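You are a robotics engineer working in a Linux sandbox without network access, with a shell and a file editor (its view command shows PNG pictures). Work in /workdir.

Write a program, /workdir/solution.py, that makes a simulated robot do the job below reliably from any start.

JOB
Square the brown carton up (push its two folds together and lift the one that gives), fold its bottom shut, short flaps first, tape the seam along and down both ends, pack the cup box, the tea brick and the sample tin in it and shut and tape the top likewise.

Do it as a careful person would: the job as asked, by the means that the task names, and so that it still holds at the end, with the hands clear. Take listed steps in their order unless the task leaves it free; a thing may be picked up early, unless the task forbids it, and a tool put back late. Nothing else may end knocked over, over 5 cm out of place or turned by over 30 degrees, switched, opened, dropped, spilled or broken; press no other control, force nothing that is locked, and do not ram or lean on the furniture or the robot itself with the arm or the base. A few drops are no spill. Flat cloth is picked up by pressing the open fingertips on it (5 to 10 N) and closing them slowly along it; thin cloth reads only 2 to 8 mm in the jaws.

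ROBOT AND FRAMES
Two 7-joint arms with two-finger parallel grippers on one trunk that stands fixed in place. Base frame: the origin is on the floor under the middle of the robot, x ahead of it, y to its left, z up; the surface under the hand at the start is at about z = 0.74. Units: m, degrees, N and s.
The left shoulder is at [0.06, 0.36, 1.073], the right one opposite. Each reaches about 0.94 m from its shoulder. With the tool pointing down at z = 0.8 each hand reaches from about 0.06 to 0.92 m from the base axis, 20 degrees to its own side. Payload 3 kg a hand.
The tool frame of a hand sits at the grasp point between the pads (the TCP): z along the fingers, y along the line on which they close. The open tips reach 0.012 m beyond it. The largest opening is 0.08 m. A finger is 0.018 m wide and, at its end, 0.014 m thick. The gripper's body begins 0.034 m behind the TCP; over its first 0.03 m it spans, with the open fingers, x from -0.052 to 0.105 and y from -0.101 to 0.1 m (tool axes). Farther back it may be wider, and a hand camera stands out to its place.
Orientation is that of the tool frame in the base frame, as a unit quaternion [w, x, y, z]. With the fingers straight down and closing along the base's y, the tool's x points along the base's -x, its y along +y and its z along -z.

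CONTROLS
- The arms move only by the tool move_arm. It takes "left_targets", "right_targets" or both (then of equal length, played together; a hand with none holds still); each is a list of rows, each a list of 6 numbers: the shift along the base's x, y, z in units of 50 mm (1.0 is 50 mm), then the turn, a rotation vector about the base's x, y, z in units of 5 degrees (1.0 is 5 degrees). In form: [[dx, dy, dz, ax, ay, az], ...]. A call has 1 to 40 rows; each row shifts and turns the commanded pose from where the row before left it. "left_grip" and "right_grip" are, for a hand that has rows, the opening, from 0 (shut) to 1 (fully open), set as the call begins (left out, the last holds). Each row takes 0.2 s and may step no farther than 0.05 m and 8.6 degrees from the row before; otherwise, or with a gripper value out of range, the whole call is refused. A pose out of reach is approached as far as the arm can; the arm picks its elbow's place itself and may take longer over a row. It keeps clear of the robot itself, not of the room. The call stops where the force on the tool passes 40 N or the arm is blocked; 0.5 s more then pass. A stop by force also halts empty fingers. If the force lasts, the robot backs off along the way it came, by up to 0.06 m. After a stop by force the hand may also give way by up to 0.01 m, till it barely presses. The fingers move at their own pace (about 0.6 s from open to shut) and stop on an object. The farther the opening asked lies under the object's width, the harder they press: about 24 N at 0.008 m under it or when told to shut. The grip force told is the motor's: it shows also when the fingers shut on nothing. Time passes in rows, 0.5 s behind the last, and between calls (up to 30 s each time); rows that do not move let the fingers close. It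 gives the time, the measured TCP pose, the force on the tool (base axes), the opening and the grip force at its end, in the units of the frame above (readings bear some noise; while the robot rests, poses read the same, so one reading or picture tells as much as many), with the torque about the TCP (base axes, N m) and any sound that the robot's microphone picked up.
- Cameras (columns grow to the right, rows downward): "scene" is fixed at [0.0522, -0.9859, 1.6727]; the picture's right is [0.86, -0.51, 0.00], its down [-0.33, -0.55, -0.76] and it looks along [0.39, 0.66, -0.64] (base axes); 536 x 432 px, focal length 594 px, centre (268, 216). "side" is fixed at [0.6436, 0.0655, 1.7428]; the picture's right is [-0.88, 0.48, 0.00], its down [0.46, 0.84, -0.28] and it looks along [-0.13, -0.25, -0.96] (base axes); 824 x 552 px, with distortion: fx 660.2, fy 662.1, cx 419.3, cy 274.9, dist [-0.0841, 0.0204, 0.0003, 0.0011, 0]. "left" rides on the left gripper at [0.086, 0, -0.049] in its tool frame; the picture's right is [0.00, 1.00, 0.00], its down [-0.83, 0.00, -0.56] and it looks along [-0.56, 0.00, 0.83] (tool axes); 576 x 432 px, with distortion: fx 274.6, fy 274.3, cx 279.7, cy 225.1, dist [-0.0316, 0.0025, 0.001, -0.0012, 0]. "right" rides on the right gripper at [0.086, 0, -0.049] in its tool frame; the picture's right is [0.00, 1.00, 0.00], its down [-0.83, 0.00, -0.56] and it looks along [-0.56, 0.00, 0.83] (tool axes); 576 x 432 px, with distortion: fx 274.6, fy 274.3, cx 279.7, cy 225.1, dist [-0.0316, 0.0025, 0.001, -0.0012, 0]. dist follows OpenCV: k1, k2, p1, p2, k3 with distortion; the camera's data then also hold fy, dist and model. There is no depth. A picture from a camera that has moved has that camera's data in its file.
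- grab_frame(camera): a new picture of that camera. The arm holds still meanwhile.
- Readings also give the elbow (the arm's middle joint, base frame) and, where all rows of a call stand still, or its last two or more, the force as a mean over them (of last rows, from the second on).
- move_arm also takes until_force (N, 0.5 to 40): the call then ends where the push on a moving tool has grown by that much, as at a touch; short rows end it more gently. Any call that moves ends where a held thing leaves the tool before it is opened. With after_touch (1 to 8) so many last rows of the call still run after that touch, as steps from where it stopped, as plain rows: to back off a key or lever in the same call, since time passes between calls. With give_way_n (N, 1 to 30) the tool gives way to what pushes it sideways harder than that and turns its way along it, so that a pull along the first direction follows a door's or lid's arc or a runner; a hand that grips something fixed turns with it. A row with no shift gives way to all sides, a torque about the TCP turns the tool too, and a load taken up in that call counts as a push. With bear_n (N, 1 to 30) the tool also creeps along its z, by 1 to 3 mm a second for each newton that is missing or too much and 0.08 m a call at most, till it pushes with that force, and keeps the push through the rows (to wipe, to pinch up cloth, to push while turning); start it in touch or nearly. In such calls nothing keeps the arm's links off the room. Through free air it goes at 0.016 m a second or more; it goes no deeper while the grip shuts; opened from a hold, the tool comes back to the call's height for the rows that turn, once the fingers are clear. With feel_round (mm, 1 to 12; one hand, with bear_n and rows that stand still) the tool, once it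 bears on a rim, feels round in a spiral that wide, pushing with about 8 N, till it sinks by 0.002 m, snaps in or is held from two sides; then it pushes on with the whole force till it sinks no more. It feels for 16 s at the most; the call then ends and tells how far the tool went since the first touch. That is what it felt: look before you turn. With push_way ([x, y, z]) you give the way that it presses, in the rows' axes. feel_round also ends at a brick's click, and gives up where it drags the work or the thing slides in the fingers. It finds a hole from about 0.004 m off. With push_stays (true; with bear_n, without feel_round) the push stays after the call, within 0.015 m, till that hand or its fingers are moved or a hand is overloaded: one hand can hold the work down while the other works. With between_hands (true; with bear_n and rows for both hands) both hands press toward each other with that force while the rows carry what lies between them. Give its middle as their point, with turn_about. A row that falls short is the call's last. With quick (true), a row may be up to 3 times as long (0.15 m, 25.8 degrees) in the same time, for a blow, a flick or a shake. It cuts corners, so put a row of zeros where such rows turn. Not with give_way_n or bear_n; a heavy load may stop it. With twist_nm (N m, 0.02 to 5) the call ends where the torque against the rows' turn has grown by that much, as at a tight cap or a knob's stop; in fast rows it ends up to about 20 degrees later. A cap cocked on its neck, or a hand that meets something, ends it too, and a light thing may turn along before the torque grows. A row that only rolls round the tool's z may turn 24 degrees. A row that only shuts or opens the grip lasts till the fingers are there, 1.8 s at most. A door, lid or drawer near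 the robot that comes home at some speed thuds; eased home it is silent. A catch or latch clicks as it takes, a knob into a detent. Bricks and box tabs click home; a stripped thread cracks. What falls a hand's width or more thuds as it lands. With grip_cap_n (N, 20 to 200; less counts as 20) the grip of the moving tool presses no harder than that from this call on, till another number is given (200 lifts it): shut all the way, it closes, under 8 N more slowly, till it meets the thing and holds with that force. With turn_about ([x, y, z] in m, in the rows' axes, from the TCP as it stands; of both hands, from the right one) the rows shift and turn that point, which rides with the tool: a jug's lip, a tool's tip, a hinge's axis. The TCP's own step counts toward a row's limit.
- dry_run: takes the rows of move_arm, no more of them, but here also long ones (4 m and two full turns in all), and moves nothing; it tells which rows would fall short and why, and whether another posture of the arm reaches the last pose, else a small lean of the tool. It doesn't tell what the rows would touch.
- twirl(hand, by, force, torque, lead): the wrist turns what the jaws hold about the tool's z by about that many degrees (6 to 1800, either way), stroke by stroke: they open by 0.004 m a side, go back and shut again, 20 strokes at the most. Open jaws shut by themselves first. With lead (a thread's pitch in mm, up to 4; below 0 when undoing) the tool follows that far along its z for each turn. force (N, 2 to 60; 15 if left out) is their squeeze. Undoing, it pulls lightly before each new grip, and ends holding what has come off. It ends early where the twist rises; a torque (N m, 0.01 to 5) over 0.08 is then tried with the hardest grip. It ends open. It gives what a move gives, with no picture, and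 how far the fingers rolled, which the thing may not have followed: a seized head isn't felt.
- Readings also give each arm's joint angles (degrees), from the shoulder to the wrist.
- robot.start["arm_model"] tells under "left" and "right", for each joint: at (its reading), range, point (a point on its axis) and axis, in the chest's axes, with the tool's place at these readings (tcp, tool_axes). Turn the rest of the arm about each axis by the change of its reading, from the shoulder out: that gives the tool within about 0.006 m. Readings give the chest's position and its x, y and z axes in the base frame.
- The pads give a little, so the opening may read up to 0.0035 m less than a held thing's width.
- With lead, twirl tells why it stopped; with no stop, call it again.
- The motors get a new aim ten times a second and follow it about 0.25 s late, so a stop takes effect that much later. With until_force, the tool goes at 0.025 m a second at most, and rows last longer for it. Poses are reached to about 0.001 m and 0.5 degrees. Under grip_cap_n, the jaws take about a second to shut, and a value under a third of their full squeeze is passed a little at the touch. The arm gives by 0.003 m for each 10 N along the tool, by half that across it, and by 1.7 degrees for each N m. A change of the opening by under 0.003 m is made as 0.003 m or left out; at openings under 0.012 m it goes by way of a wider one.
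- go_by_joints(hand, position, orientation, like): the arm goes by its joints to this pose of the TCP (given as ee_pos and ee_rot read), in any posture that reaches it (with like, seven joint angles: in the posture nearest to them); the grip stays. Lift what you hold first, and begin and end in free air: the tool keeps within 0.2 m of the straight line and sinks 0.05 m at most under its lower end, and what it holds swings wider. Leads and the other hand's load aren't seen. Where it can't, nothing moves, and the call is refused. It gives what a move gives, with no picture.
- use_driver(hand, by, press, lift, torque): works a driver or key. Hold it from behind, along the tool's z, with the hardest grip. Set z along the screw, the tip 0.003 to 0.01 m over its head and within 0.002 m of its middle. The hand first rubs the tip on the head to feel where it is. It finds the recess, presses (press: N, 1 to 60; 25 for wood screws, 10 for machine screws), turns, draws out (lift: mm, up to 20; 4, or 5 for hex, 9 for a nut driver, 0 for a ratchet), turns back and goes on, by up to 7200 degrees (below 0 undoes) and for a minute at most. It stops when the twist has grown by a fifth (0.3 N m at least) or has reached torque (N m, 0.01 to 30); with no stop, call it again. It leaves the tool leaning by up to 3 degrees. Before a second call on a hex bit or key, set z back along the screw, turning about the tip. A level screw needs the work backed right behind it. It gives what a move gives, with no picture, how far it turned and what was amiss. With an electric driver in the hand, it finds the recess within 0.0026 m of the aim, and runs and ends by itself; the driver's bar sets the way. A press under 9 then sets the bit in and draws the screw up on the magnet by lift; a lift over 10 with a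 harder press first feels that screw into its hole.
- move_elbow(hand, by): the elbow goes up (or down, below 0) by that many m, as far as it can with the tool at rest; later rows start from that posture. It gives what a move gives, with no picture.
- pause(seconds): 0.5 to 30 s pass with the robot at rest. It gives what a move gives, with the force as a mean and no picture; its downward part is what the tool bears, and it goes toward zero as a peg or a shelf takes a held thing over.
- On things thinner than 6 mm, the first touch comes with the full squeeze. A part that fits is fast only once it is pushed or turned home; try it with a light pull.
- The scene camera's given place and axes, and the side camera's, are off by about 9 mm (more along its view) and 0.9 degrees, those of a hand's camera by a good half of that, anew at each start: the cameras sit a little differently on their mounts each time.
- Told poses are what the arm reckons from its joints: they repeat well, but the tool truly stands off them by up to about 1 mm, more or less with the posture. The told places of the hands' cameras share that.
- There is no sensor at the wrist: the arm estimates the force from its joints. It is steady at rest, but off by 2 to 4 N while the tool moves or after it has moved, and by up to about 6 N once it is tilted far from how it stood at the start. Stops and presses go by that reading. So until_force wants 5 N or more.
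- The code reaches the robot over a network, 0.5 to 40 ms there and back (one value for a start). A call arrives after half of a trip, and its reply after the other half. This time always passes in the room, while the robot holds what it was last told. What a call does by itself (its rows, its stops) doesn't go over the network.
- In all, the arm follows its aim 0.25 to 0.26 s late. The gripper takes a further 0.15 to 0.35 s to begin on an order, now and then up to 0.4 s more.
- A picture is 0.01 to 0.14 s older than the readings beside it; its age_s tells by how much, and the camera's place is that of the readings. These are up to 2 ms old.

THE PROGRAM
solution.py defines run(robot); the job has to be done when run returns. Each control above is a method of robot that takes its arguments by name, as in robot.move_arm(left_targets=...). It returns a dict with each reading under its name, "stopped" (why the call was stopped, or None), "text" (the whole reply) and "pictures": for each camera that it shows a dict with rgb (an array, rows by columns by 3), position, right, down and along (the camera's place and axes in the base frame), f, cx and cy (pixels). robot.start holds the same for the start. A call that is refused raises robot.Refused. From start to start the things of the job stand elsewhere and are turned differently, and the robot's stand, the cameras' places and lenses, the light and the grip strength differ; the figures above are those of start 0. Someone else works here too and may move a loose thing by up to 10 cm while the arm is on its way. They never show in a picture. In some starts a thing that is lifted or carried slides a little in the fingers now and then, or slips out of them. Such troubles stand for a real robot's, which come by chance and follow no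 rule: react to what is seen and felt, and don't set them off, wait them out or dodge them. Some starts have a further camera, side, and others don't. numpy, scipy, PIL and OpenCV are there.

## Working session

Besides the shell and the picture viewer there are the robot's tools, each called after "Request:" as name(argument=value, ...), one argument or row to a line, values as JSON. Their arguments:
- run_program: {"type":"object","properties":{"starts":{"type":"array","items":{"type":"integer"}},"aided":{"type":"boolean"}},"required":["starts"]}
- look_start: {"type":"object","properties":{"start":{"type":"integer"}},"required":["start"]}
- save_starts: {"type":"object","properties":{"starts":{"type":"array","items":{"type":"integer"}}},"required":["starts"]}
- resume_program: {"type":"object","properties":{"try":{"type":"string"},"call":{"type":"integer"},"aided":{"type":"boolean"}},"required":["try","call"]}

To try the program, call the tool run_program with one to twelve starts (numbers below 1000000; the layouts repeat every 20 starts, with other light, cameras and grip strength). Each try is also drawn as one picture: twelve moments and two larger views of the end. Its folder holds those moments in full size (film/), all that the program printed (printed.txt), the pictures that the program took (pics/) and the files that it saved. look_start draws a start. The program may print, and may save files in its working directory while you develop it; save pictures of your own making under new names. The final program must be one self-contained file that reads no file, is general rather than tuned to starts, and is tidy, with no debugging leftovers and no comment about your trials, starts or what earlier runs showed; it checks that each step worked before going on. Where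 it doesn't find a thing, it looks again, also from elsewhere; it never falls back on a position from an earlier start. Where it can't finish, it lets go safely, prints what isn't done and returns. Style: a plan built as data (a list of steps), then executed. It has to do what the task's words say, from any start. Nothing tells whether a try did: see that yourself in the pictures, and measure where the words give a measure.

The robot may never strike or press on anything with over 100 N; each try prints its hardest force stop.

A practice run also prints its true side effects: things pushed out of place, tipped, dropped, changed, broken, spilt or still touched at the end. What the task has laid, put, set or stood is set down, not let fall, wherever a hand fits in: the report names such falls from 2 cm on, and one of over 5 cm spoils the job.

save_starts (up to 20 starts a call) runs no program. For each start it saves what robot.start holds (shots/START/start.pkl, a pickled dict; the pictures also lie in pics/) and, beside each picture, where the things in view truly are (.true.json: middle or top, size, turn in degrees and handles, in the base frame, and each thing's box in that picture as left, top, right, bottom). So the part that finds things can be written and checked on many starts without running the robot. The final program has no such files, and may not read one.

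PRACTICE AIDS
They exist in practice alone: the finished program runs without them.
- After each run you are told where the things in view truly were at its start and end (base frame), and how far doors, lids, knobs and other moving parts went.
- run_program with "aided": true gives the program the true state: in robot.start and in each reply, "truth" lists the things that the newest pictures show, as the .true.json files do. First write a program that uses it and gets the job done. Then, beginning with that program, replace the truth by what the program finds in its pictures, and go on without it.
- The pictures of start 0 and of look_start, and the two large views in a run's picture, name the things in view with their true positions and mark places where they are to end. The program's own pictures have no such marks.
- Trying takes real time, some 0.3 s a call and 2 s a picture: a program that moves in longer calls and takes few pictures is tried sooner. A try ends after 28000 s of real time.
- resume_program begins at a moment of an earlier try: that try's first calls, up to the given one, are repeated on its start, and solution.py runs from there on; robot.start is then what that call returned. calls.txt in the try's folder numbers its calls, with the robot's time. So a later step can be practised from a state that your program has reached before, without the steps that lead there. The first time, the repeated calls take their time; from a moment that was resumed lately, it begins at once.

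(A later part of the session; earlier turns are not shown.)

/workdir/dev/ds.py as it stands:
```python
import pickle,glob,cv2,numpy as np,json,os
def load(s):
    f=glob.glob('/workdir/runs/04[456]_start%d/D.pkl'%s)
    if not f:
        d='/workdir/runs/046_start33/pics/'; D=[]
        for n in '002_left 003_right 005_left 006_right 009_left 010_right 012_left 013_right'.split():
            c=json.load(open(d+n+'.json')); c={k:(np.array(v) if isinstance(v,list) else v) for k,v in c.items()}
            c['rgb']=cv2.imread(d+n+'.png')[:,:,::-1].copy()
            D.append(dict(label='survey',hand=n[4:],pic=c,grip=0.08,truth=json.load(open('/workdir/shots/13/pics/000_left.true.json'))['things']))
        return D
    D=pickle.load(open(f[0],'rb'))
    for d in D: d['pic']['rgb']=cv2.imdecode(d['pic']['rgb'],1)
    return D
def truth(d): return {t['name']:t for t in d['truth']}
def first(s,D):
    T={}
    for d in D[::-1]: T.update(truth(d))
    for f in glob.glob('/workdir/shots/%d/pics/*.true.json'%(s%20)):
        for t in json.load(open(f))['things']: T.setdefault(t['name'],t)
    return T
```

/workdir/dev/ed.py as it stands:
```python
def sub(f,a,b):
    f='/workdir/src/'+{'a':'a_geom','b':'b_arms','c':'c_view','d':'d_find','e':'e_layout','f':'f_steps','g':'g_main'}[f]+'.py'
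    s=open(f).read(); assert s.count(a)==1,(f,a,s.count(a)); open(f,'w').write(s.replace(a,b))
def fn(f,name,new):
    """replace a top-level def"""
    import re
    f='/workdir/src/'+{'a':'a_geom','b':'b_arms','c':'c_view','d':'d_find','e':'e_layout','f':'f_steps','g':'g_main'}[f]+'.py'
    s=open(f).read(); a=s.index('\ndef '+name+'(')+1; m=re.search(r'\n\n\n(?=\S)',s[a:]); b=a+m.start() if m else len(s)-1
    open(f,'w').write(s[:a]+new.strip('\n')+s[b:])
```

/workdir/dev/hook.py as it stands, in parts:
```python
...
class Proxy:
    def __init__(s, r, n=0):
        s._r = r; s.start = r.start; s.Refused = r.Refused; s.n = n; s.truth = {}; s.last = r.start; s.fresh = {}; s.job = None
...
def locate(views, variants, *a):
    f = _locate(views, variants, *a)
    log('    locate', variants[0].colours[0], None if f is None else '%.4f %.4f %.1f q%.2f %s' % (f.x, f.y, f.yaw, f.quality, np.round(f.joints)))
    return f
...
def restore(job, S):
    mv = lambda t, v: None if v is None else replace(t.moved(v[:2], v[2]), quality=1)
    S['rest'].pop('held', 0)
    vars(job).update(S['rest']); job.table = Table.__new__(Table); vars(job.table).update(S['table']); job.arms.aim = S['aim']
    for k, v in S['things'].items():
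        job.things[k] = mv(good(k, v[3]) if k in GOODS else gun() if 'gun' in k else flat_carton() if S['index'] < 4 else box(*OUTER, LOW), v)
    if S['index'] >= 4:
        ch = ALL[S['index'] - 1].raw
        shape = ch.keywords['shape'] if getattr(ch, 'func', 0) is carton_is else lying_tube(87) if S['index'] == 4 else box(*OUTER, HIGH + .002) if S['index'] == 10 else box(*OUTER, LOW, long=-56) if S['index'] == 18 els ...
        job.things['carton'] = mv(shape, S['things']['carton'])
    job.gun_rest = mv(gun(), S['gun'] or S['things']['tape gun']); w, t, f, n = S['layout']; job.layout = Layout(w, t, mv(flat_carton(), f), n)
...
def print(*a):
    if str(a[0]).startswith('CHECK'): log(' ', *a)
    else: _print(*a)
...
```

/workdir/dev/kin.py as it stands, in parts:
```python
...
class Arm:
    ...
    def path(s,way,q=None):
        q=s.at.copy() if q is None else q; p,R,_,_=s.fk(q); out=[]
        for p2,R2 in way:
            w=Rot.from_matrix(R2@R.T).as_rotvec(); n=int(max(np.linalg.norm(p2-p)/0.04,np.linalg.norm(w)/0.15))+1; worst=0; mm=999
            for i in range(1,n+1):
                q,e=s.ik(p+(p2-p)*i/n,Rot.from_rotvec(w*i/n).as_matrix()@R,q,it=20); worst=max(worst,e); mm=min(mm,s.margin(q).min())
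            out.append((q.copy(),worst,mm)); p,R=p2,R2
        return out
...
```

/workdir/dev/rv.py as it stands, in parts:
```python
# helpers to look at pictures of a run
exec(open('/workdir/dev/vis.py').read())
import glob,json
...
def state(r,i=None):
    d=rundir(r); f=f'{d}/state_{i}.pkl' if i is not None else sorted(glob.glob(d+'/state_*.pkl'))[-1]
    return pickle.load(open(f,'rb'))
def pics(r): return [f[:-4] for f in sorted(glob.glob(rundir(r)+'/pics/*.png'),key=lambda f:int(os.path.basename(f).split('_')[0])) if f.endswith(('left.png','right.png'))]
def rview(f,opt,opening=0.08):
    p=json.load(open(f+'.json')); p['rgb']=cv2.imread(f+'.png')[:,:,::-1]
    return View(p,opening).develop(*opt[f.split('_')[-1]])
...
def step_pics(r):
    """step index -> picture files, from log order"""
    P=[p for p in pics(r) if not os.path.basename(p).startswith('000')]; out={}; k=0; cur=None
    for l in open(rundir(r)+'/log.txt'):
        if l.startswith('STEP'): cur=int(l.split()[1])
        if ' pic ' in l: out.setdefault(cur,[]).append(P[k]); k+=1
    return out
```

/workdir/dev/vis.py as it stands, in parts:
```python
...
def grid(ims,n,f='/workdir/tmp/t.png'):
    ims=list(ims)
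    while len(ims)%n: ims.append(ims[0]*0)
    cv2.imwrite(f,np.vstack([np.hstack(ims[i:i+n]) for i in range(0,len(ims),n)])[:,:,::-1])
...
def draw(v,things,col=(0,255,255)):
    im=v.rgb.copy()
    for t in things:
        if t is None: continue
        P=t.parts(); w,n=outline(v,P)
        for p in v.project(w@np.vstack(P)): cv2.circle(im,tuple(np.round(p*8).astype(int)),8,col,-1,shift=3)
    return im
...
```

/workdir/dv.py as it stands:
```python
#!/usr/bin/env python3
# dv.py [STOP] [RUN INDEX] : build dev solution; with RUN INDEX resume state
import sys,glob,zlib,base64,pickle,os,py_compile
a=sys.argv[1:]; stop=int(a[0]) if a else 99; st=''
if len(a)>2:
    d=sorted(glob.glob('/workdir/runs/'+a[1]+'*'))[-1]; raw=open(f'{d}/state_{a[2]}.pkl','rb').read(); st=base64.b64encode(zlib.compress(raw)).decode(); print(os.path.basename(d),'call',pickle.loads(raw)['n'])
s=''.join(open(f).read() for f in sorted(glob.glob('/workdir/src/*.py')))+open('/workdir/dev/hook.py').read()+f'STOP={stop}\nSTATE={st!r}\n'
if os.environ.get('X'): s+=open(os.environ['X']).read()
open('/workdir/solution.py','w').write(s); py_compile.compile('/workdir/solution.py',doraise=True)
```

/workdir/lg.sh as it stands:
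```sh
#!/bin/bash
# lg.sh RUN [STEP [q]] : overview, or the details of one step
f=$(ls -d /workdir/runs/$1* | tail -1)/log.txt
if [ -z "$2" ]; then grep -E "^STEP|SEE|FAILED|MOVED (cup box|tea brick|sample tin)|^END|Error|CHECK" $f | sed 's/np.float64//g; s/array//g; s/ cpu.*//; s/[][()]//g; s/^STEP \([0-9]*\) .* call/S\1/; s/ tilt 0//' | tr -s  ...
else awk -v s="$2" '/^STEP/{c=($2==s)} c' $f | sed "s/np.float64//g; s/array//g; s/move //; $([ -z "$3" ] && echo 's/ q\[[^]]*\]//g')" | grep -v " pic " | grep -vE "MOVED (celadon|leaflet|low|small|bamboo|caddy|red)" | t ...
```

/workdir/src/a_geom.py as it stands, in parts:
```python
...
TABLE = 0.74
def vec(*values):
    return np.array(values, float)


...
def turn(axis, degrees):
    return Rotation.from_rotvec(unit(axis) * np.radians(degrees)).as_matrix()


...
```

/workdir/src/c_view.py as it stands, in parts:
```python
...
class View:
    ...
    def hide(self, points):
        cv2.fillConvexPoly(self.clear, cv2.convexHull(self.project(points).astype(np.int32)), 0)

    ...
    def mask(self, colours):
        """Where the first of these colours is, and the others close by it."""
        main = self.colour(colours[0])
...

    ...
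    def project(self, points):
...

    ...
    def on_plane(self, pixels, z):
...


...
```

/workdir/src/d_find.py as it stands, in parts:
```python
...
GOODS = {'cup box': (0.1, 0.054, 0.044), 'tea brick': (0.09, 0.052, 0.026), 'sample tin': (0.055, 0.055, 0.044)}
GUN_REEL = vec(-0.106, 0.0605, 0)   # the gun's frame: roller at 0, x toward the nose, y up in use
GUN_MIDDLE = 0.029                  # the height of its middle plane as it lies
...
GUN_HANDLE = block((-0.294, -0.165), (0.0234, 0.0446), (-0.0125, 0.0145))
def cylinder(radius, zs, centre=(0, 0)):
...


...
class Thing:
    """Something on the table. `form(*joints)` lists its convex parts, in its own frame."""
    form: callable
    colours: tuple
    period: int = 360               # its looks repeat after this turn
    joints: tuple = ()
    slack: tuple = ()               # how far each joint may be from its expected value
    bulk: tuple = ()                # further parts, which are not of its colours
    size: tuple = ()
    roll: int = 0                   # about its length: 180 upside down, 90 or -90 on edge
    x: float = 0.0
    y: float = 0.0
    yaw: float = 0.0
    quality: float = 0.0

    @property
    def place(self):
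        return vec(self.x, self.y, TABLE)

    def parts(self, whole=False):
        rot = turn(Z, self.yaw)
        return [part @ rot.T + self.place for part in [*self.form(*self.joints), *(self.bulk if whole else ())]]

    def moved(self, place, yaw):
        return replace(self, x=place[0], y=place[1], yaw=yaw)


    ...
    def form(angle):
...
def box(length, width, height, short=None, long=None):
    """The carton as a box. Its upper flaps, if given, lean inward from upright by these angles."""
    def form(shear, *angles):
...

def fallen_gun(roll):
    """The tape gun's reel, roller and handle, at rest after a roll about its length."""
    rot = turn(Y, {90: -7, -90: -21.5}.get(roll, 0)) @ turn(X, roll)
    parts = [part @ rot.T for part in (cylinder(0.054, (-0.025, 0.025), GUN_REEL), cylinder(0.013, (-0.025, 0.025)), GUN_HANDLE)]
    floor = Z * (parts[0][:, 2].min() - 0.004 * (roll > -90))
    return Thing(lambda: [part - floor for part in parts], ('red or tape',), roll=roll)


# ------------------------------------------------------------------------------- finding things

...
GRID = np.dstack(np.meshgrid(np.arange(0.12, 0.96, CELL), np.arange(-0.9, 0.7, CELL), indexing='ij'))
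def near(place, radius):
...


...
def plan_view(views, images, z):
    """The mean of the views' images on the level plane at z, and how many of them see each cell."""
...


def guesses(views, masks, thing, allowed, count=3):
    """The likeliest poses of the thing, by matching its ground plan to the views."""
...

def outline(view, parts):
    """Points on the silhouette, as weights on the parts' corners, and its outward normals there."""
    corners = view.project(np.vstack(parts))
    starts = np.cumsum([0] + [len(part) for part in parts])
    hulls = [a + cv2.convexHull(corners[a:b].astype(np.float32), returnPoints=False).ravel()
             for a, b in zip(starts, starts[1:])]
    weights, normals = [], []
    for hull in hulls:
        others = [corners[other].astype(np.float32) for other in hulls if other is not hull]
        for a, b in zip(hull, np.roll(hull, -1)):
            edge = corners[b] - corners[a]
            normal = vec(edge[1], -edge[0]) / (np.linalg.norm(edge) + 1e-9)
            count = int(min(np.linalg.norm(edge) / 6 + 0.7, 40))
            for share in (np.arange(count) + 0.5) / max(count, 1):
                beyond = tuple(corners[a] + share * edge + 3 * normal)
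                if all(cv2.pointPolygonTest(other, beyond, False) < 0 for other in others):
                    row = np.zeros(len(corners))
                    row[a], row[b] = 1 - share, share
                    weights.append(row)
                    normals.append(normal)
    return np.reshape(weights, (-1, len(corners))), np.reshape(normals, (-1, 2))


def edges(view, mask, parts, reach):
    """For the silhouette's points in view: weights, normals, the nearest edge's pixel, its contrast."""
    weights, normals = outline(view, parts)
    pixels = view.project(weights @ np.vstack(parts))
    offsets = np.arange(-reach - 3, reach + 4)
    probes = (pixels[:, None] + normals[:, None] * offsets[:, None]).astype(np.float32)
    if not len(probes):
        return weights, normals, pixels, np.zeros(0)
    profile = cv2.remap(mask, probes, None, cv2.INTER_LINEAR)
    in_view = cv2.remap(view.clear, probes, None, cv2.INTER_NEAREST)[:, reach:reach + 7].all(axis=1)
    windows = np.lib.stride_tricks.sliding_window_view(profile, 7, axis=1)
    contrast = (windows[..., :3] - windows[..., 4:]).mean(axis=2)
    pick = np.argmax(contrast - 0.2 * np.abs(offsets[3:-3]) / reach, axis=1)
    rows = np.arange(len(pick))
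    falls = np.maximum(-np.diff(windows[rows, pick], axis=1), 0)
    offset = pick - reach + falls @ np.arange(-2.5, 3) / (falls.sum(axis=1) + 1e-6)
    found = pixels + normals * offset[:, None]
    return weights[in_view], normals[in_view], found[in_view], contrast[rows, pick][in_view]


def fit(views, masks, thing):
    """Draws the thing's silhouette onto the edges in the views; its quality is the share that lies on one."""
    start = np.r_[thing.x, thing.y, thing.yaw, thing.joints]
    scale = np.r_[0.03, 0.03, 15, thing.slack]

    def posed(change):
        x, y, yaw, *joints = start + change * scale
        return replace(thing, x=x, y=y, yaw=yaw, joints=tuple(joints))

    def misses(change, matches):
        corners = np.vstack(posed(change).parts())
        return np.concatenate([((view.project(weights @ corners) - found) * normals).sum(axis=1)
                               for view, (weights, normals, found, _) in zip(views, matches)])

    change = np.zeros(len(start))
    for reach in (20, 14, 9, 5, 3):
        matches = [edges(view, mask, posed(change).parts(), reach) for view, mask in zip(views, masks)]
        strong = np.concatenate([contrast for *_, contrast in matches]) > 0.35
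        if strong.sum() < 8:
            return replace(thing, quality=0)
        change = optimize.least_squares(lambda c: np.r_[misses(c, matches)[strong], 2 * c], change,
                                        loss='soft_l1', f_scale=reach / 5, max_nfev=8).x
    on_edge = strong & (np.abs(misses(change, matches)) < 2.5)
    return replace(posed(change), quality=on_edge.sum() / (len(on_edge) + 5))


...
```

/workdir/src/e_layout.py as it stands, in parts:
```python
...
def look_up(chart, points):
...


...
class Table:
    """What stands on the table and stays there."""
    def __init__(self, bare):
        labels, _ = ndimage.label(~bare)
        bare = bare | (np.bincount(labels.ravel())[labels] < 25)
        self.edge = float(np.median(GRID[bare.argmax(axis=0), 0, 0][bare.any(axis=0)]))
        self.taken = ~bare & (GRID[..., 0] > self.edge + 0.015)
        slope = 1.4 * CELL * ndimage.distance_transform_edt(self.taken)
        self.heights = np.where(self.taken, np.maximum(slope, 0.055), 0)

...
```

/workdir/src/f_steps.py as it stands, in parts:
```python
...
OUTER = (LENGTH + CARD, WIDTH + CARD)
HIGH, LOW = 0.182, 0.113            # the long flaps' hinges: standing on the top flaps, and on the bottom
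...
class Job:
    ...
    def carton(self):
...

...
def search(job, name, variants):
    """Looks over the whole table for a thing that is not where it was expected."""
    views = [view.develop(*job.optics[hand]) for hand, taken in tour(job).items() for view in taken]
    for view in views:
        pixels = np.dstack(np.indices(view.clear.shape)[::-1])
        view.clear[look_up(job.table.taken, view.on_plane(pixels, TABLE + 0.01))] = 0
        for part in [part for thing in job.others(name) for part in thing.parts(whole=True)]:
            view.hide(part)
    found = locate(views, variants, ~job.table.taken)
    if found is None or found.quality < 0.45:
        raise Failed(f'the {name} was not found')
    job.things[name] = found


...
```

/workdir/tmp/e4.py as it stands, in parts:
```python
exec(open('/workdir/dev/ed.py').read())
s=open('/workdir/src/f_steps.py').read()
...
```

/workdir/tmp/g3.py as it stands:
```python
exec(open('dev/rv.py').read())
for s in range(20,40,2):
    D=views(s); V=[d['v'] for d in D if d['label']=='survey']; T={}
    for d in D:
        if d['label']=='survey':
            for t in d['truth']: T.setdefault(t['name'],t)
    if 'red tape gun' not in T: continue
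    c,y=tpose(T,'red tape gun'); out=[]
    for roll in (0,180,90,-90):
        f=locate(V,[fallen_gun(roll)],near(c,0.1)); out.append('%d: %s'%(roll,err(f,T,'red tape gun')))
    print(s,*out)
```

Request:
resume_program(
  try="063_start43",
  call=143,
  aided=true,
)

```text
start 43: the program ran to its end; ended at 368 s after 96 calls; force stops 0; side effects: none; picture: runs/065_start43/film.png
truly, at the start (base frame, m): brown carton middle [0.537, 0.001, 0.742], turned -110.0 degrees; cup box middle [0.384, 0.186, 0.762], turned 69.0 degrees; brown carton inside top [0.491, 0.018, 0.813], turned -110.0 degrees; tea brick middle [0.489, 0.195, 0.753], turned -63.0 degrees; sample tin middle [0.638, 0.195, 0.762], turned 50.0 degrees; small caddy middle [0.523, 0.415, 0.765], turned 90.0 degrees; celadon strainer middle [0.605, 0.445, 0.752], turned 90.0 degrees; caddy stopper middle [0.523, 0.49, 0.751], turned 90.0 degrees; celadon cup middle [0.445, 0.47, 0.755], turned 90.0 degrees; celadon pitcher middle [0.605, 0.54, 0.766], turned -90.0 degrees; bamboo scoop middle [0.673, 0.49, 0.747], turned -90.0 degrees; clay lid rest middle [0.37, 0.425, 0.753], turned 90.0 degrees; celadon cup middle [0.445, 0.55, 0.755], turned 90.0 degrees; brown carton back top flap middle [0.575, -0.162, 0.751], turned to 0.0 degrees (shut 90.0, open 0.0); brown carton back wall middle [0.489, -0.13, 0.751], turned to 178.0 degrees (shut 90.0, open 0.0); brown carton front top flap middle [0.623, -0.031, 0.742], turned to 0.0 degrees (shut 90.0, open 0.0)
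truly, at the end (base frame, m): brown carton middle [0.517, -0.089, 0.866], turned 27.0 degrees; cup box middle [0.385, 0.293, 0.762], turned 0.0 degrees; brown carton inside top [0.484, -0.025, 0.916], turned 27.0 degrees; tea brick middle [0.572, 0.313, 0.753], turned -90.0 degrees; sample tin middle [0.719, 0.188, 0.762], turned 110.0 degrees; brown carton front bottom flap middle [0.505, -0.065, 0.945], turned to 49.8 degrees (shut 90.0, open 0.0); small caddy middle [0.523, 0.415, 0.765], turned 90.0 degrees; red tape gun middle [0.524, -0.271, 0.767], turned -132.0 degrees
truly, parts that move: brown carton back top flap turns from 90 (shut) to 0 (open) degrees: 0 at the start, -2.1 to 0.9 on the way, 0.2 at the end; brown carton back wall turns from 90 (shut) to 0 (open) degrees: 178 at the start, 45 to 178 on the way, 92.7 at the end; brown carton front top flap turns from 90 (shut) to 0 (open) degrees: 0 at the start, 0 to 3.2 on the way, 0.9 at the end; brown carton right bottom flap turns from 90 (shut) to 0 (open) degrees: -0 at the start, -0 to 149.8 on the way, 90.5 at the end; brown carton back bottom flap turns from 90 (shut) to 0 (open) degrees: 0 at the start, 0 to 86.4 on the way, 50.6 at the end; brown carton left bottom flap turns from 90 (shut) to 0 (open) degrees: 0 at the start, 0 to 150.1 on the way, 90.7 at the end; brown carton front bottom flap turns from 90 (shut) to 0 (open) degrees: 0 at the start, -0.2 to 85.2 on the way, 49.8 at the end; brown carton left wall turns from 90 (shut) to 0 (open) degrees: 2 at the start, 2 to 135 on the way, 87.3 at the end
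All steps are done.
```

```bash
cd /workdir; ./lg.sh 065 9 | grep -vE "^ \.[0-9]+ [0-9]+s l.* g80 r" | cut -c1-150 | head -70
```

```text
STEP 9 tape the bottom call 143 t=240
 .144 243s r[ 0.445 -0.342 1. ] F[-3 2 -2] g80 bbf=50 fbf=49 lbf=90 rbf=90 
 .145 244s r[ 0.445 -0.342 0.829] F[-1 2 -2] g80 
 locate red 0.6338 -0.3594 5.5 q0.92 []
 SEE tape gun q0.92 err [1.4 0.6] 0.5 tilt 0
 .147 246s r[ 0.445 -0.342 0.829] F[-1 2 -2] g48 
 .148 248s r[ 0.444 -0.343 0.77 ] F[-2 2 -3] g48 
 .149 250s r[ 0.444 -0.343 0.77 ] F[-3 2 1] g22 GUN[-1 1 -1] tilt0/0 G26
 .150 251s paus l[0.516 0.169 1.173] F[1 1 1] g80 r[ 0.444 -0.343 0.77 ] F[-4 2 4] g22 GUN[-1 1 -1] tilt0/0 G26
 .151 254s r[ 0.477 -0.359 0.873] F[-5 0 -7] g22 GUN[-1 2 -2] tilt67/67 G26
 .152 256s r[ 0.491 -0.371 0.931] F[-5 -2 -7] g22 GUN[-1 1 -2] tilt88/88 G26
 CHECK took it 0
 .153 257s r[ 0.514 -0.328 1.008] F[-5 -1 -5] g22 GUN[-1 1 -2] tilt88/88 G26
 .154 259s r[ 0.514 -0.328 1.008] F[-4 -2 -2] g80 
 .155 260s r[ 0.54 -0.382 1.002] F[-6 -1 -1] g80 
 .156 261s l[0.516 0.169 1.173] F[1 1 1] g80 
 .157 262s l[0.515 0.169 1.2 ] F[1 1 1] g80 
 .158 263s r[ 0.54 -0.382 1.002] F[-6 -1 -2] g80 
 .159 264s r[ 0.54 -0.382 1.121] F[-6 -2 -2] g80 
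 locate red or tape 0.5132 -0.5112 229.2 q0.48 []
 SEE search 0.513 -0.511 yaw 229 roll 180 q0.48 ([0.566, -0.369, 0.767], -131.0, 176)
 CHECK do drag_gun
 .172 285s r[ 0.535 -0.389 0.821] F[-2 -1 0] g24 GUN[-29 4 -60] tilt176/15 G0
 .173 287s r[ 0.535 -0.389 0.81 ] F[0 0 1] g24 row 8 (right hand): the force on the tool changed by as muc GUN[-23 5 -49] tilt179/15 G0
 .174 291s r[ 0.487 -0.29 0.81 ] F[ 0 -1 13] g25 GUN[-22 2 -49] tilt180/15 G1
 .175 292s r[ 0.485 -0.29 1.004] F[0 2 0] g24 GUN[ -69 3 -239] tilt176/15 G0
 locate red or tape 0.8242 0.6873 21.6 q0.43 []
 SEE search 0.513 -0.511 yaw 229 roll 180 q0.00 ([0.524, -0.271, 0.767], -132.0, 176)
 FAILED the tape gun was not found
 .188 308s l[0.573 0.414 1.169] F[1 1 1] g80 
 .189 309s l[0.572 0.414 1.2 ] F[1 1 2] g80 
 .190 310s r[ 0.569 -0.413 1.162] F[ 2 0 -1] g80 
 .191 311s r[ 0.569 -0.413 1.194] F[ 0 3 -1] g80 
 locate red or tape 0.4703 -0.4134 229.1 q0.37 []
 SEE search 0.513 -0.511 yaw 229 roll 180 q0.00 ([0.524, -0.271, 0.767], -132.0, 176)
 FAILED the tape gun was not found
 .204 326s l[0.592 0.313 1.149] F[1 1 1] g80 
 .205 328s l[0.592 0.314 1.2 ] F[0 1 2] g80 
 .206 329s r[ 0.588 -0.312 1.142] F[-1 2 2] g80 
 .207 330s r[ 0.588 -0.312 1.193] F[0 1 1] g80 
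 locate red or tape 0.4695 -0.4127 228.8 q0.38 []
 SEE search 0.513 -0.511 yaw 229 roll 180 q0.00 ([0.524, -0.271, 0.767], -132.0, 176)
 FAILED the tape gun was not found
 .220 346s l[0.639 0.262 1.102] F[0 0 2] g80 
 .221 347s l[0.639 0.261 1.201] F[2 1 2] g80 
 .222 348s r[ 0.635 -0.26 1.097] F[-1 3 1] g80 
 .223 350s r[ 0.636 -0.26 1.194] F[0 2 3] g80 
 locate red or tape 0.8299 0.6928 24.0 q0.36 []
 SEE search 0.513 -0.511 yaw 229 roll 180 q0.00 ([0.524, -0.271, 0.767], -132.0, 176)
 FAILED the tape gun was not found
 .236 365s l[0.572 0.415 1.171] F[1 0 3] g80 
 .237 366s l[0.573 0.416 1.202] F[1 0 1] g80 
 .238 367s r[ 0.569 -0.414 1.163] F[1 2 2] g80 
 .239 368s r[ 0.569 -0.413 1.195] F[1 3 0] g80 
END call 239 368.1 bbf=50 fbf=49 lbf=90 rbf=90 rw=87
```

View /workdir/runs/065_start43/film.png

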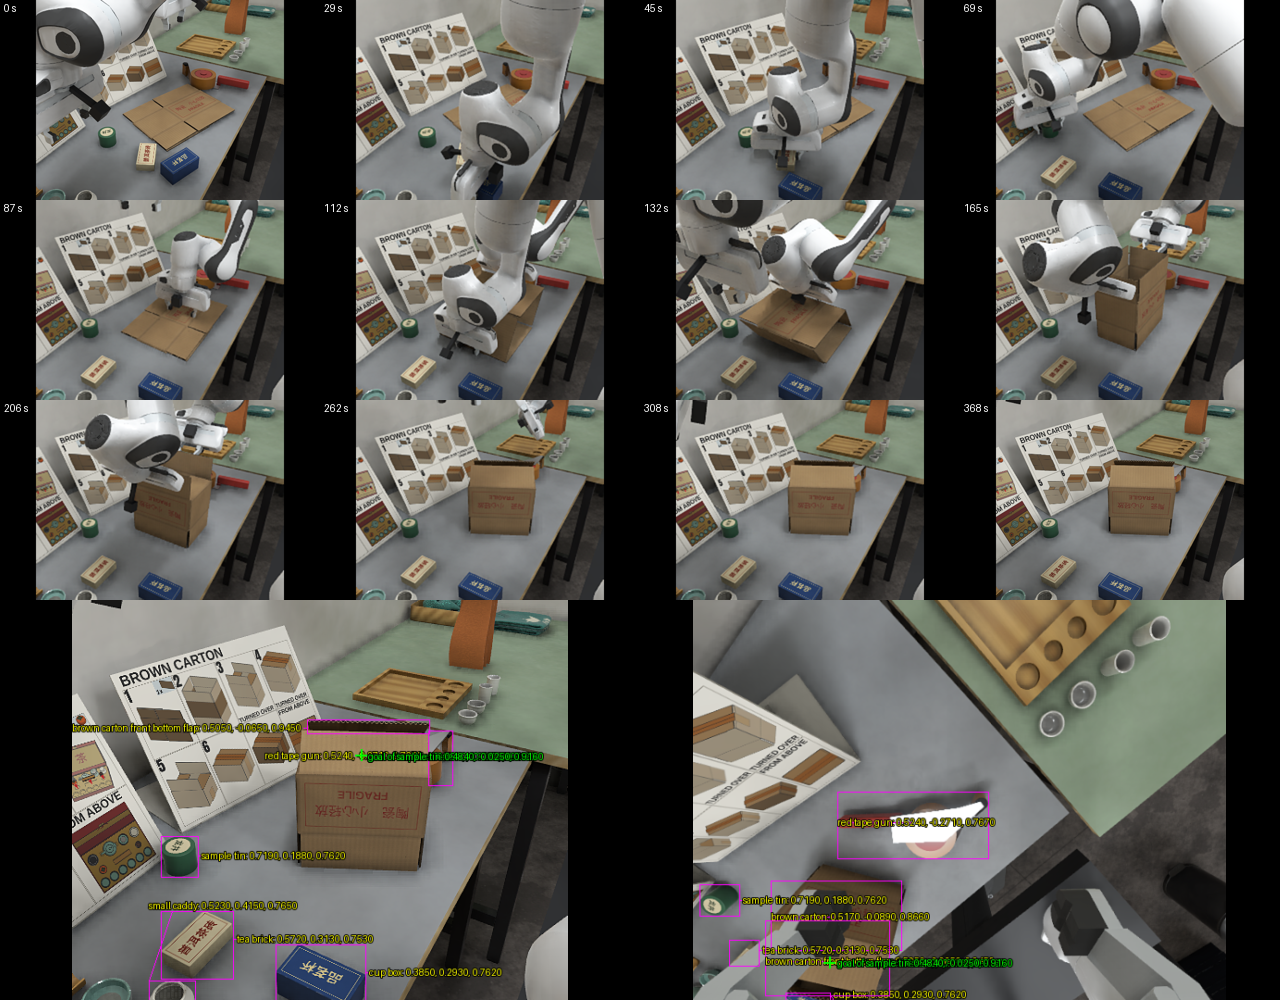

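```bash
cd /workdir && cat > tmp/g2.py <<'E'
exec(open('dev/rv.py').read())
r='065'; S=state('063_start43',9); opt=S['rest']['optics']; sp=[p for p in pics(r) if p.endswith('right')]; print([os.path.basename(p) for p in sp])
a=[];b=[]
for k,c0 in ((-20,(.513,-.511)),(-16,(.47,-.413))):
    V=[rview(f,opt) for f in sp[k:k+4]]
    f=locate(V,[fallen_gun(180)],near(vec(*c0),.05)); print(f.x,f.y,f.yaw,f.quality)
    for v in V:
        c=v.project(f.parts()[0].mean(0)).astype(int); sl=np.s_[max(c[1]-70,0):c[1]+70,max(c[0]-100,0):c[0]+100]
        a.append(cv2.resize(draw(v,[f])[sl],(400,280),interpolation=cv2.INTER_CUBIC)); m=v.mask(f.colours); b.append(cv2.resize(np.dstack([m*255]*3).astype(np.uint8)[sl],(400,280)))
grid(a[:4]+b[:4]+a[4:]+b[4:],4)
E
python3 tmp/g2.py
```

```text
['174_right', '177_right', '195_right', '198_right', '201_right', '205_right', '213_right', '216_right', '219_right', '222_right', '230_right', '233_right', '236_right', '239_right', '247_right', '250_right', '253_right', '256_right', '264_right', '267_right', '270_right', '273_right']
0.5129762299069622 -0.5112170850571615 229.19414194567858 0.44963144963144963
0.4702905390954049 -0.4103449290611145 228.54692907031003 0.4013377926421405
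```

View /workdir/tmp/t.png

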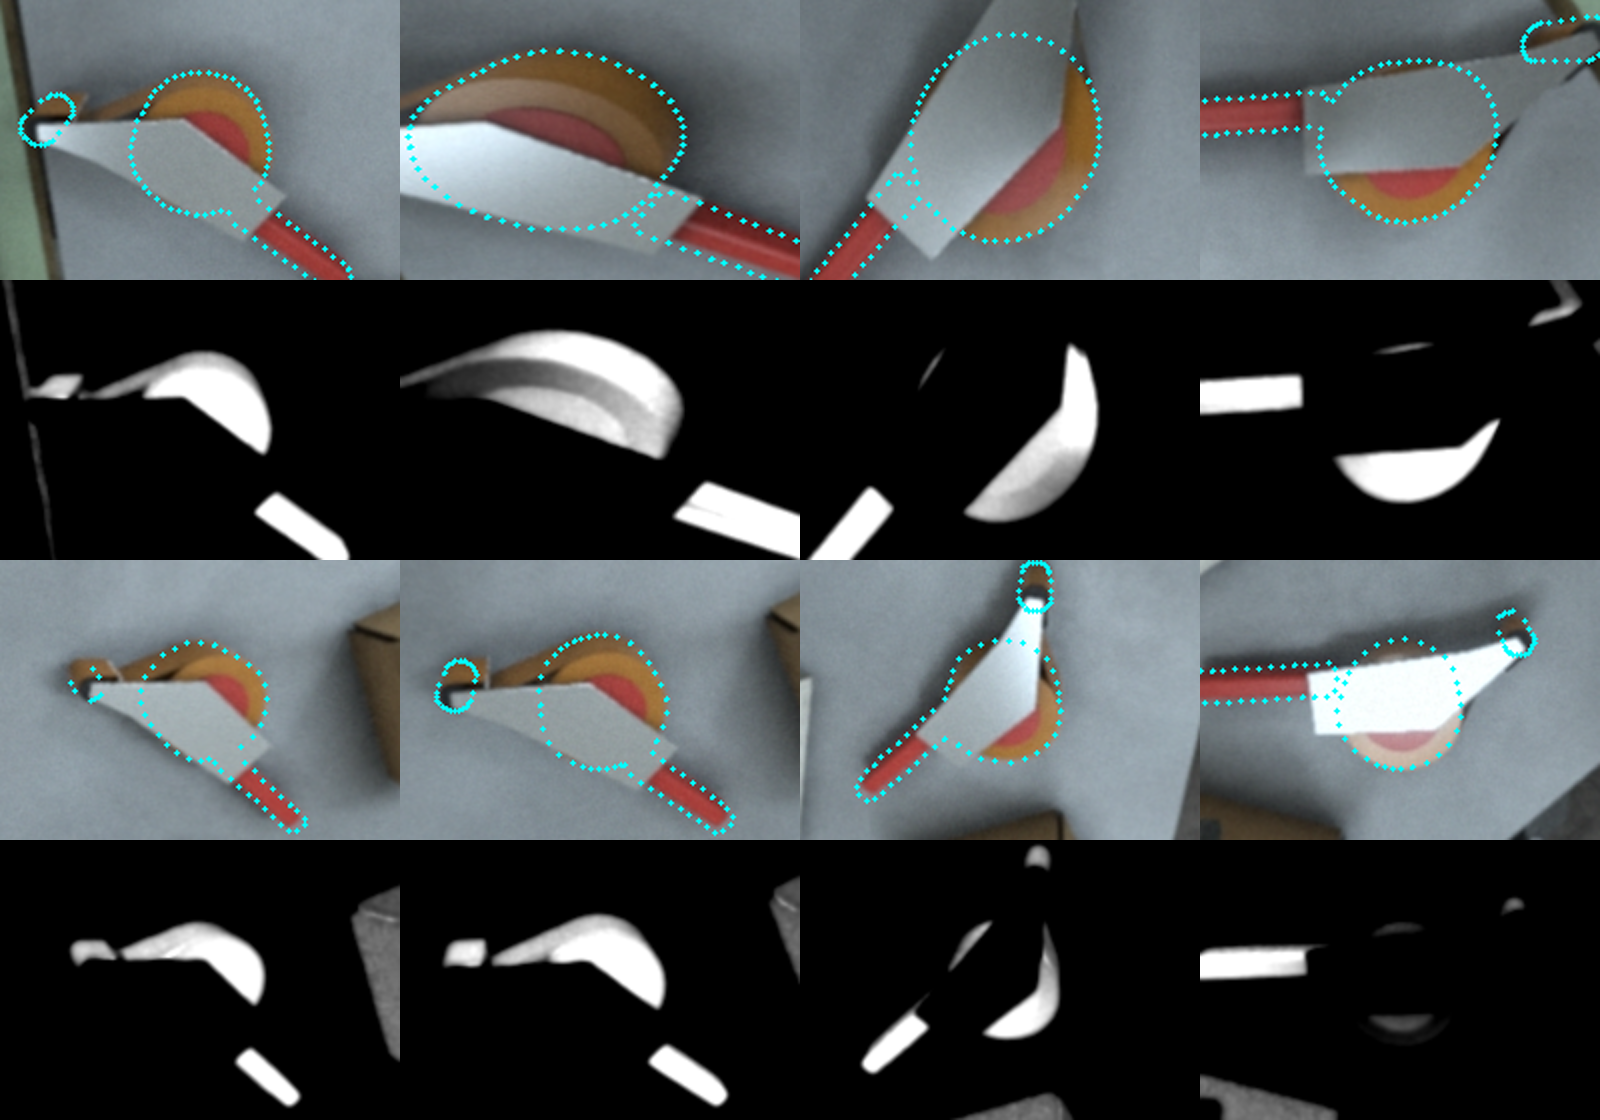

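```bash
cd /workdir && cat > tmp/g4.py <<'E'
exec(open('dev/rv.py').read())
r='065'; S=state('063_start43',9); opt=S['rest']['optics']; sp=[p for p in pics(r) if p.endswith('right')]
V=[rview(f,opt) for f in sp[-20:-16]]; ims=[]
x,y=np.meshgrid(np.arange(-0.3,0.03,0.0005),np.arange(-0.03,0.13,0.0005))
for v in V[2:]+V[:1]:
    P=np.dstack([x,-y,0*x+0.058])@turn(Z,229.2).T+vec(.513,-.511,TABLE)
    im=cv2.remap(v.rgb,v.project(P).astype(np.float32),None,cv2.INTER_LINEAR); im[20::40,::2]=0; im[::2,::40]=0; ims.append(im)
grid(ims,2)
E
python3 tmp/g4.py
```

```text
(no output)
```

View /workdir/tmp/t.png

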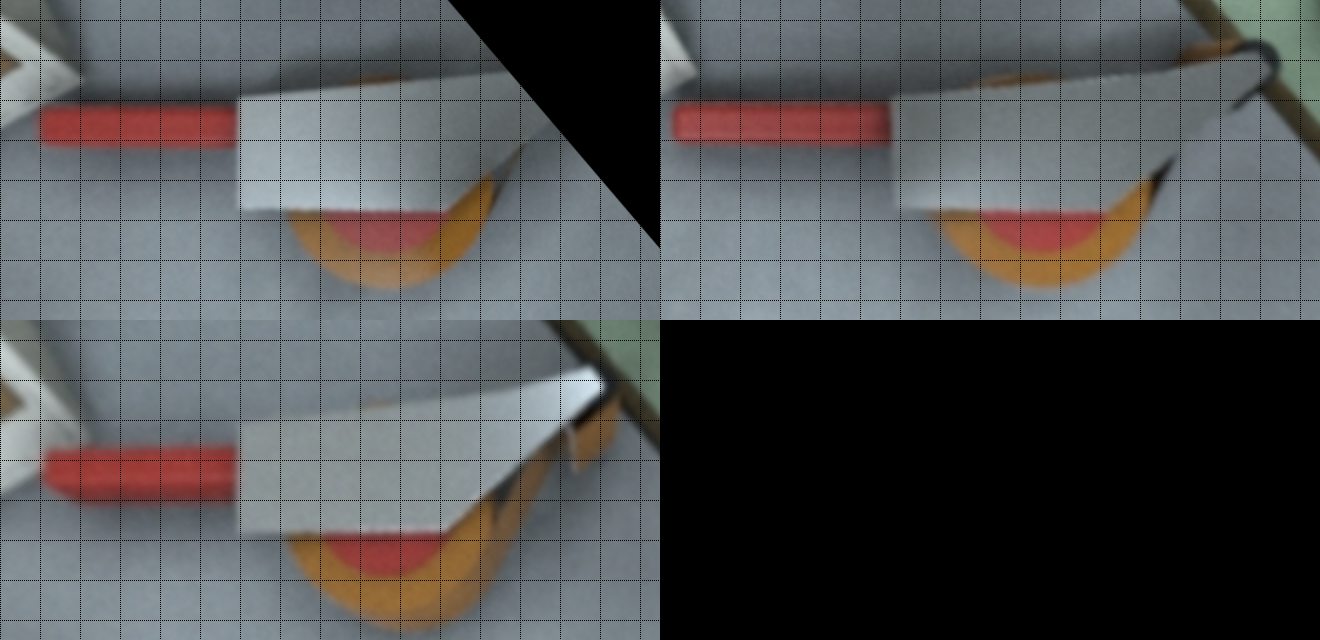

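```bash
cd /workdir && python3 - <<'E'
exec(open('/workdir/dev/ed.py').read())
sub('d','''    size: tuple = ()
''','''    screens: tuple = ()             # such parts that may hide its outline
    size: tuple = ()
''')
sub('d','''    def parts(self, whole=False):
        rot = turn(Z, self.yaw)
        return [part @ rot.T + self.place for part in [*self.form(*self.joints), *(self.bulk if whole else ())]]
''','''    def placed(self, parts):
        rot = turn(Z, self.yaw)
        return [part @ rot.T + self.place for part in parts]

    def parts(self, whole=False):
        return self.placed([*self.form(*self.joints), *(self.bulk + self.screens if whole else ())])
''')
fn('d','fallen_gun','''def fallen_gun(roll):
    """The tape gun's reel, roller, handle and grey side plate, at rest after a roll about its length."""
    reel, roller = cylinder(0.054, (-0.025, 0.025), GUN_REEL), cylinder(0.013, (-0.025, 0.025))
    plate = np.insert([(-0.184, 0.015), (-0.184, 0.079), (-0.075, 0.079), (0.013, 0.003), (0, -0.013)], 2, -GUN_MIDDLE, axis=1)
    rot = turn(Y, {90: -7, -90: -21.5}.get(roll, 0)) @ turn(X, roll)
    floor = Z * ((reel @ rot.T)[:, 2].min() - 0.004 * (roll > -90))
    *parts, plate = [part @ rot.T - floor for part in (reel, roller, GUN_HANDLE, plate)]
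    return Thing(lambda: parts, ('red or tape',), screens=(plate,), roll=roll)
''')
sub('d','''def outline(view, parts):
    """Points on the silhouette, as weights on the parts' corners, and its outward normals there."""
''','''def outline(view, thing):
    """Points on the silhouette, as weights on the parts' corners, and its outward normals there."""
    parts = thing.parts()
    screens = [cv2.convexHull(view.project(part).astype(np.float32)) for part in thing.placed(thing.screens)]
''')
sub('d','''        others = [corners[other].astype(np.float32) for other in hulls if other is not hull]''','''        others = screens + [corners[other].astype(np.float32) for other in hulls if other is not hull]''')
sub('d','''def edges(view, mask, parts, reach):''','''def edges(view, mask, thing, reach):''')
sub('d','''    weights, normals = outline(view, parts)
    pixels = view.project(weights @ np.vstack(parts))''','''    weights, normals = outline(view, thing)
    pixels = view.project(weights @ np.vstack(thing.parts()))''')
sub('d','''edges(view, mask, posed(change).parts(), reach)''','''edges(view, mask, posed(change), reach)''')
sub('d','''        if strong.sum() < 8:''','''        if strong.sum() < max(8, 3 * len(views)):''')
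s=open('dev/vis.py').read(); open('dev/vis.py','w').write(s.replace("w,n=outline(v,P)","w,n=outline(v,t)"))
E
cat > tmp/g1.py <<'E'
exec(open('dev/rv.py').read())
def test(r,sr,files):
    S=state(sr,9); opt=S['rest']['optics']
    T=Table.__new__(Table); vars(T).update(S['table'])
    c=S['things']['carton']; carton=box(*OUTER,HIGH,long=50).moved(c[:2],c[2])
    V=[rview(f,opt) for f in files]
    for v in V:
        px=np.dstack(np.indices(v.clear.shape)[::-1]); v.clear[look_up(T.taken,v.on_plane(px,TABLE+0.01))]=0
        for p in carton.parts(True): v.hide(p)
    print(r,*['%d: %.3f %.3f %d q%.2f |'%(f.roll,f.x,f.y,f.yaw,f.quality) for f in [locate(V,[fallen_gun(roll)],~T.taken) for roll in (0,180,90,-90)] if f])
sp=step_pics('063_start40')[9]
for k in (3,13): test('40','063_start40',sp[k:k+8])
sp=pics('065')
for k in (-40,-32,-24,-16): test('65','063_start43',sp[k:k+8])
E
python3 tmp/g1.py; sed -i 's/range(20,40,2)/range(21,40,4)/' tmp/g3.py; python3 tmp/g3.py
```

```text
40 0: 0.461 -0.436 230 q0.24 | 180: 0.596 -0.505 250 q0.29 | 90: 0.490 -0.480 233 q0.45 | -90: 0.514 -0.451 234 q0.81 |
40 0: 0.466 -0.455 234 q0.19 | 180: 0.599 -0.532 253 q0.31 | 90: 0.492 -0.479 233 q0.48 | -90: 0.515 -0.451 234 q0.87 |
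65 0: 0.415 -0.394 210 q0.21 | 180: 0.513 -0.511 229 q0.75 | 90: 0.437 -0.439 212 q0.16 | -90: 0.465 -0.403 210 q0.23 |
65 0: 0.736 0.520 306 q0.00 | 180: 0.732 0.524 246 q0.00 | 90: 0.393 -0.349 214 q0.20 | -90: 0.792 0.684 30 q0.00 |
65 0: 0.371 -0.296 210 q0.16 | 180: 0.470 -0.413 229 q0.51 | 90: 0.388 -0.343 212 q0.13 | -90: 0.426 -0.314 212 q0.18 |
65 0: 0.372 -0.294 209 q0.19 | 180: 0.470 -0.413 228 q0.54 | 90: 0.396 -0.340 213 q0.13 | -90: 0.426 -0.312 212 q0.16 |
21 0: [ 1.1 -0.6 -0.1 76.9] 180: [  2.7   2.9 -58.5  39.3] 90: [ 7.  50.   3.8 26. ] -90: [-28.2  47.5   3.7  29.6]
25 0: [ 3.1  0.4  0.7 71.6] 180: [-25.9 154.6  20.6  41.1] 90: [ 3.6 53.6  4.7 25.8] -90: [-29.4  56.1   6.7  24.2]
29 0: [ 1.6 -0.4 -0.  86.7] 180: [-24.6 153.2  19.6  47.7] 90: [ 4.5 61.8  7.6 29.2] -90: [-38.7  97.9  17.5  29.6]
37 0: [-0.9 -0.9 -0.3 76.9] 180: [-31.8 -36.6 -82.3  34.5] 90: [ 0.2 70.6  9.8 27.2] -90: [-37.5  83.   13.4  33.5]
```

```bash
cd /workdir && cat > tmp/g2.py <<'E'
exec(open('dev/rv.py').read())
S=state('063_start43',9); opt=S['rest']['optics']
T=Table.__new__(Table); vars(T).update(S['table'])
c=S['things']['carton']; carton=box(*OUTER,HIGH,long=50).moved(c[:2],c[2])
V=[rview(f,opt) for f in pics('065')[-32:-24]]
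for v in V:
    px=np.dstack(np.indices(v.clear.shape)[::-1]); v.clear[look_up(T.taken,v.on_plane(px,TABLE+0.01))]=0
    for p in carton.parts(True): v.hide(p)
M=[v.mask(('red or tape',)) for v in V]; g=guesses(V,M,fallen_gun(180),~T.taken,6); print([(round(t.x,3),round(t.y,3),t.yaw,round(fit(V,M,t).quality,2)) for t in g])
f=fit(V,M,fallen_gun(180).moved((.47,-.413),229)); print(f.quality)
seen,_=plan_view(V,M,TABLE+.05)
a=np.dstack([seen*255,T.taken*90,T.taken*90]).astype(np.uint8)
ims=[cv2.resize(a,(576,432))]+[(draw(v,[f])*(0.4+0.6*v.clear[...,None])).astype(np.uint8) for v in V[1::2]]
grid(ims,3)
E
python3 tmp/g2.py | sed 's/np.float64//g'
```

```text
[((0.732), (0.524), (246.0), 0), ((0.756), (0.532), (258.0), 0), ((0.704), (0.524), (234.0), 0), ((0.444), (-0.404), (222.0), (0.55)), ((0.72), (0.548), (240.0), 0), ((0.748), (0.504), (252.0), 0)]
0.5405405405405406
```

View /workdir/tmp/t.png

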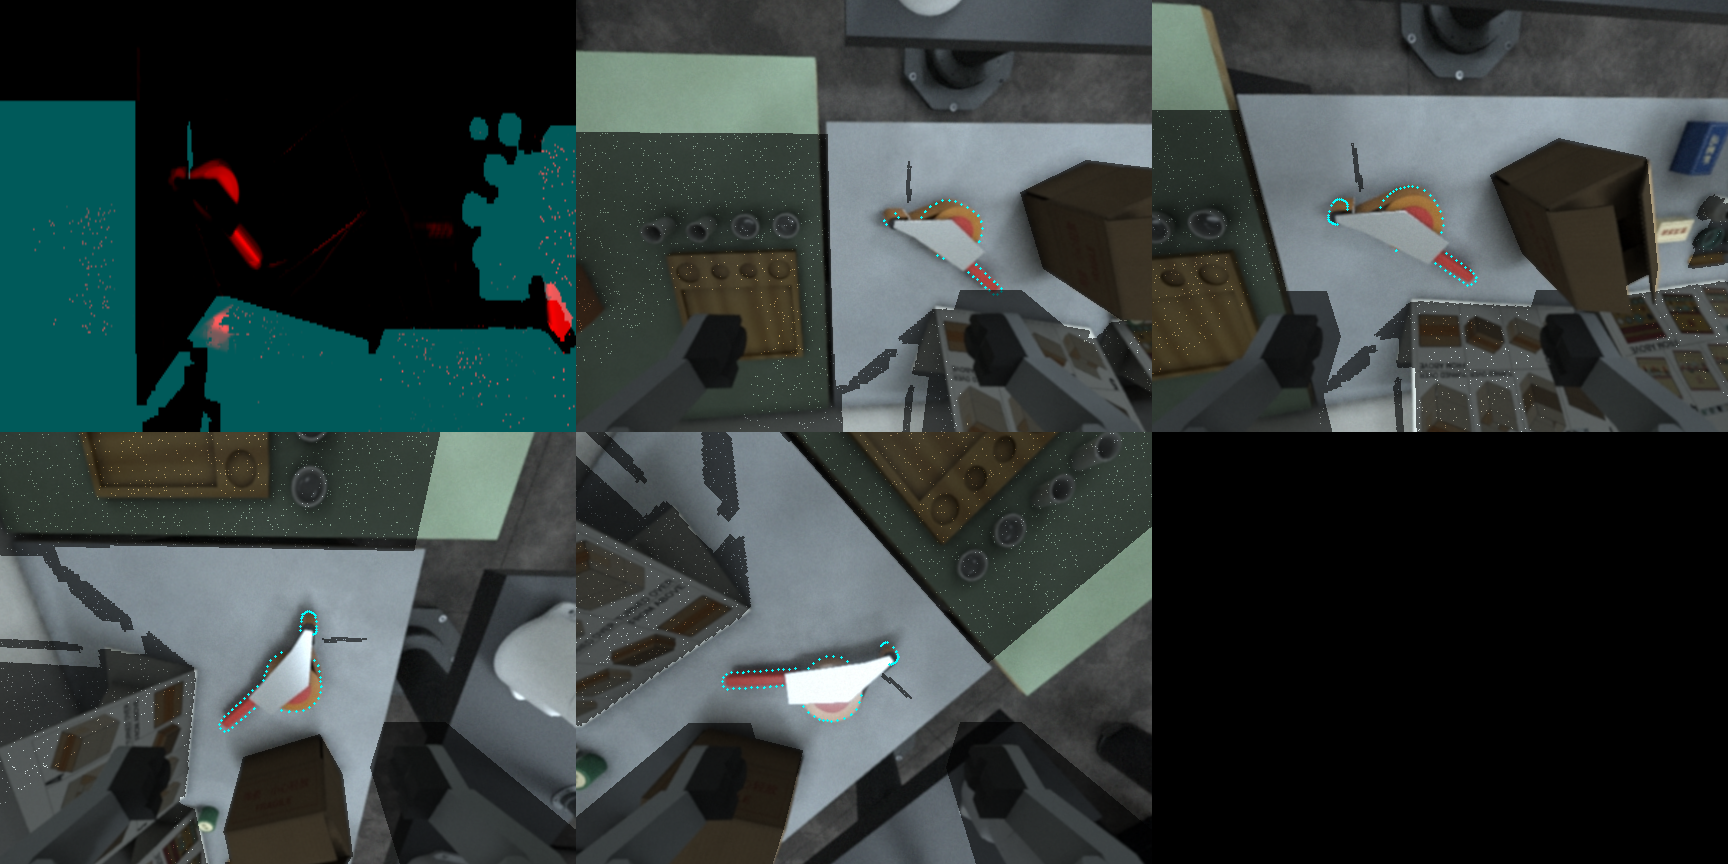

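```bash
cd /workdir && python3 - <<'E'
exec(open('/workdir/dev/ed.py').read())
sub('f','''        view.clear[look_up(job.table.taken, view.on_plane(pixels, TABLE + 0.01))] = 0
''','''        view.clear[look_up(job.table.heights, view.on_plane(pixels, TABLE + 0.01)) > 0.03] = 0
''')
sub('f','''    found = locate(views, variants, ~job.table.taken)
    if found is None or found.quality < 0.45:''','''    reach, least = (0.47, 0.45) if name in GOODS else (0.2, 0.35)
    found = locate(views, variants, ~job.table.taken & (GRID[..., 1] < reach))
    if found is None or found.quality < least:''')
sub('e','''        labels, _ = ndimage.label(~bare)
        bare = bare | (np.bincount(labels.ravel())[labels] < 25)
''','''        bare = ~ndimage.binary_propagation(ndimage.binary_erosion(~bare, np.ones((4, 4))), mask=~bare)     # without slivers
''')
E
cat > tmp/m1.py <<'E'
exec(open('dev/rv.py').read())
M=pickle.load(open('tmp/maps.pkl','rb')); print(type(M), list(M)[:3] if isinstance(M,dict) else len(M))
for k,m in M.items():
    bare=m if isinstance(m,np.ndarray) else [x for x in m if isinstance(x,np.ndarray)][0]
    labels,_=ndimage.label(~bare); old=bare|(np.bincount(labels.ravel())[labels]<25)
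    new=~ndimage.binary_propagation(ndimage.binary_erosion(~bare,np.ones((4,4))),mask=~bare)
    l,n=ndimage.label(old!=new)
    print(k,[(int((l==i).sum())*(1 if new[l==i][0] else -1),GRID[l==i].mean(0).round(2).tolist()) for i in range(1,n+1)])
E
python3 tmp/m1.py
```

```text
<class 'dict'> [20, 21, 22]
20 []
21 []
22 []
23 [(67, [0.4, -0.37]), (27, [0.78, -0.38])]
24 []
25 [(44, [0.38, -0.34])]
26 []
27 []
28 [(38, [0.39, -0.45])]
29 []
30 [(33, [0.65, -0.37])]
31 []
32 []
33 []
34 []
35 [(58, [0.48, -0.4])]
36 []
37 []
38 []
39 []
```

```bash
cd /workdir && python3 - <<'E'
s=open('/workdir/dev/hook.py').read()
s=s.replace("vars(job.table).update(S['table']);","job.table.__init__(~S['table']['taken'] & (GRID[..., 0] >= S['table']['edge']));")
open('/workdir/dev/hook.py','w').write(s)
E
X=dev/x_drop.py ./dv.py 10 063_start43 9
```

```text
063_start43 call 143
```

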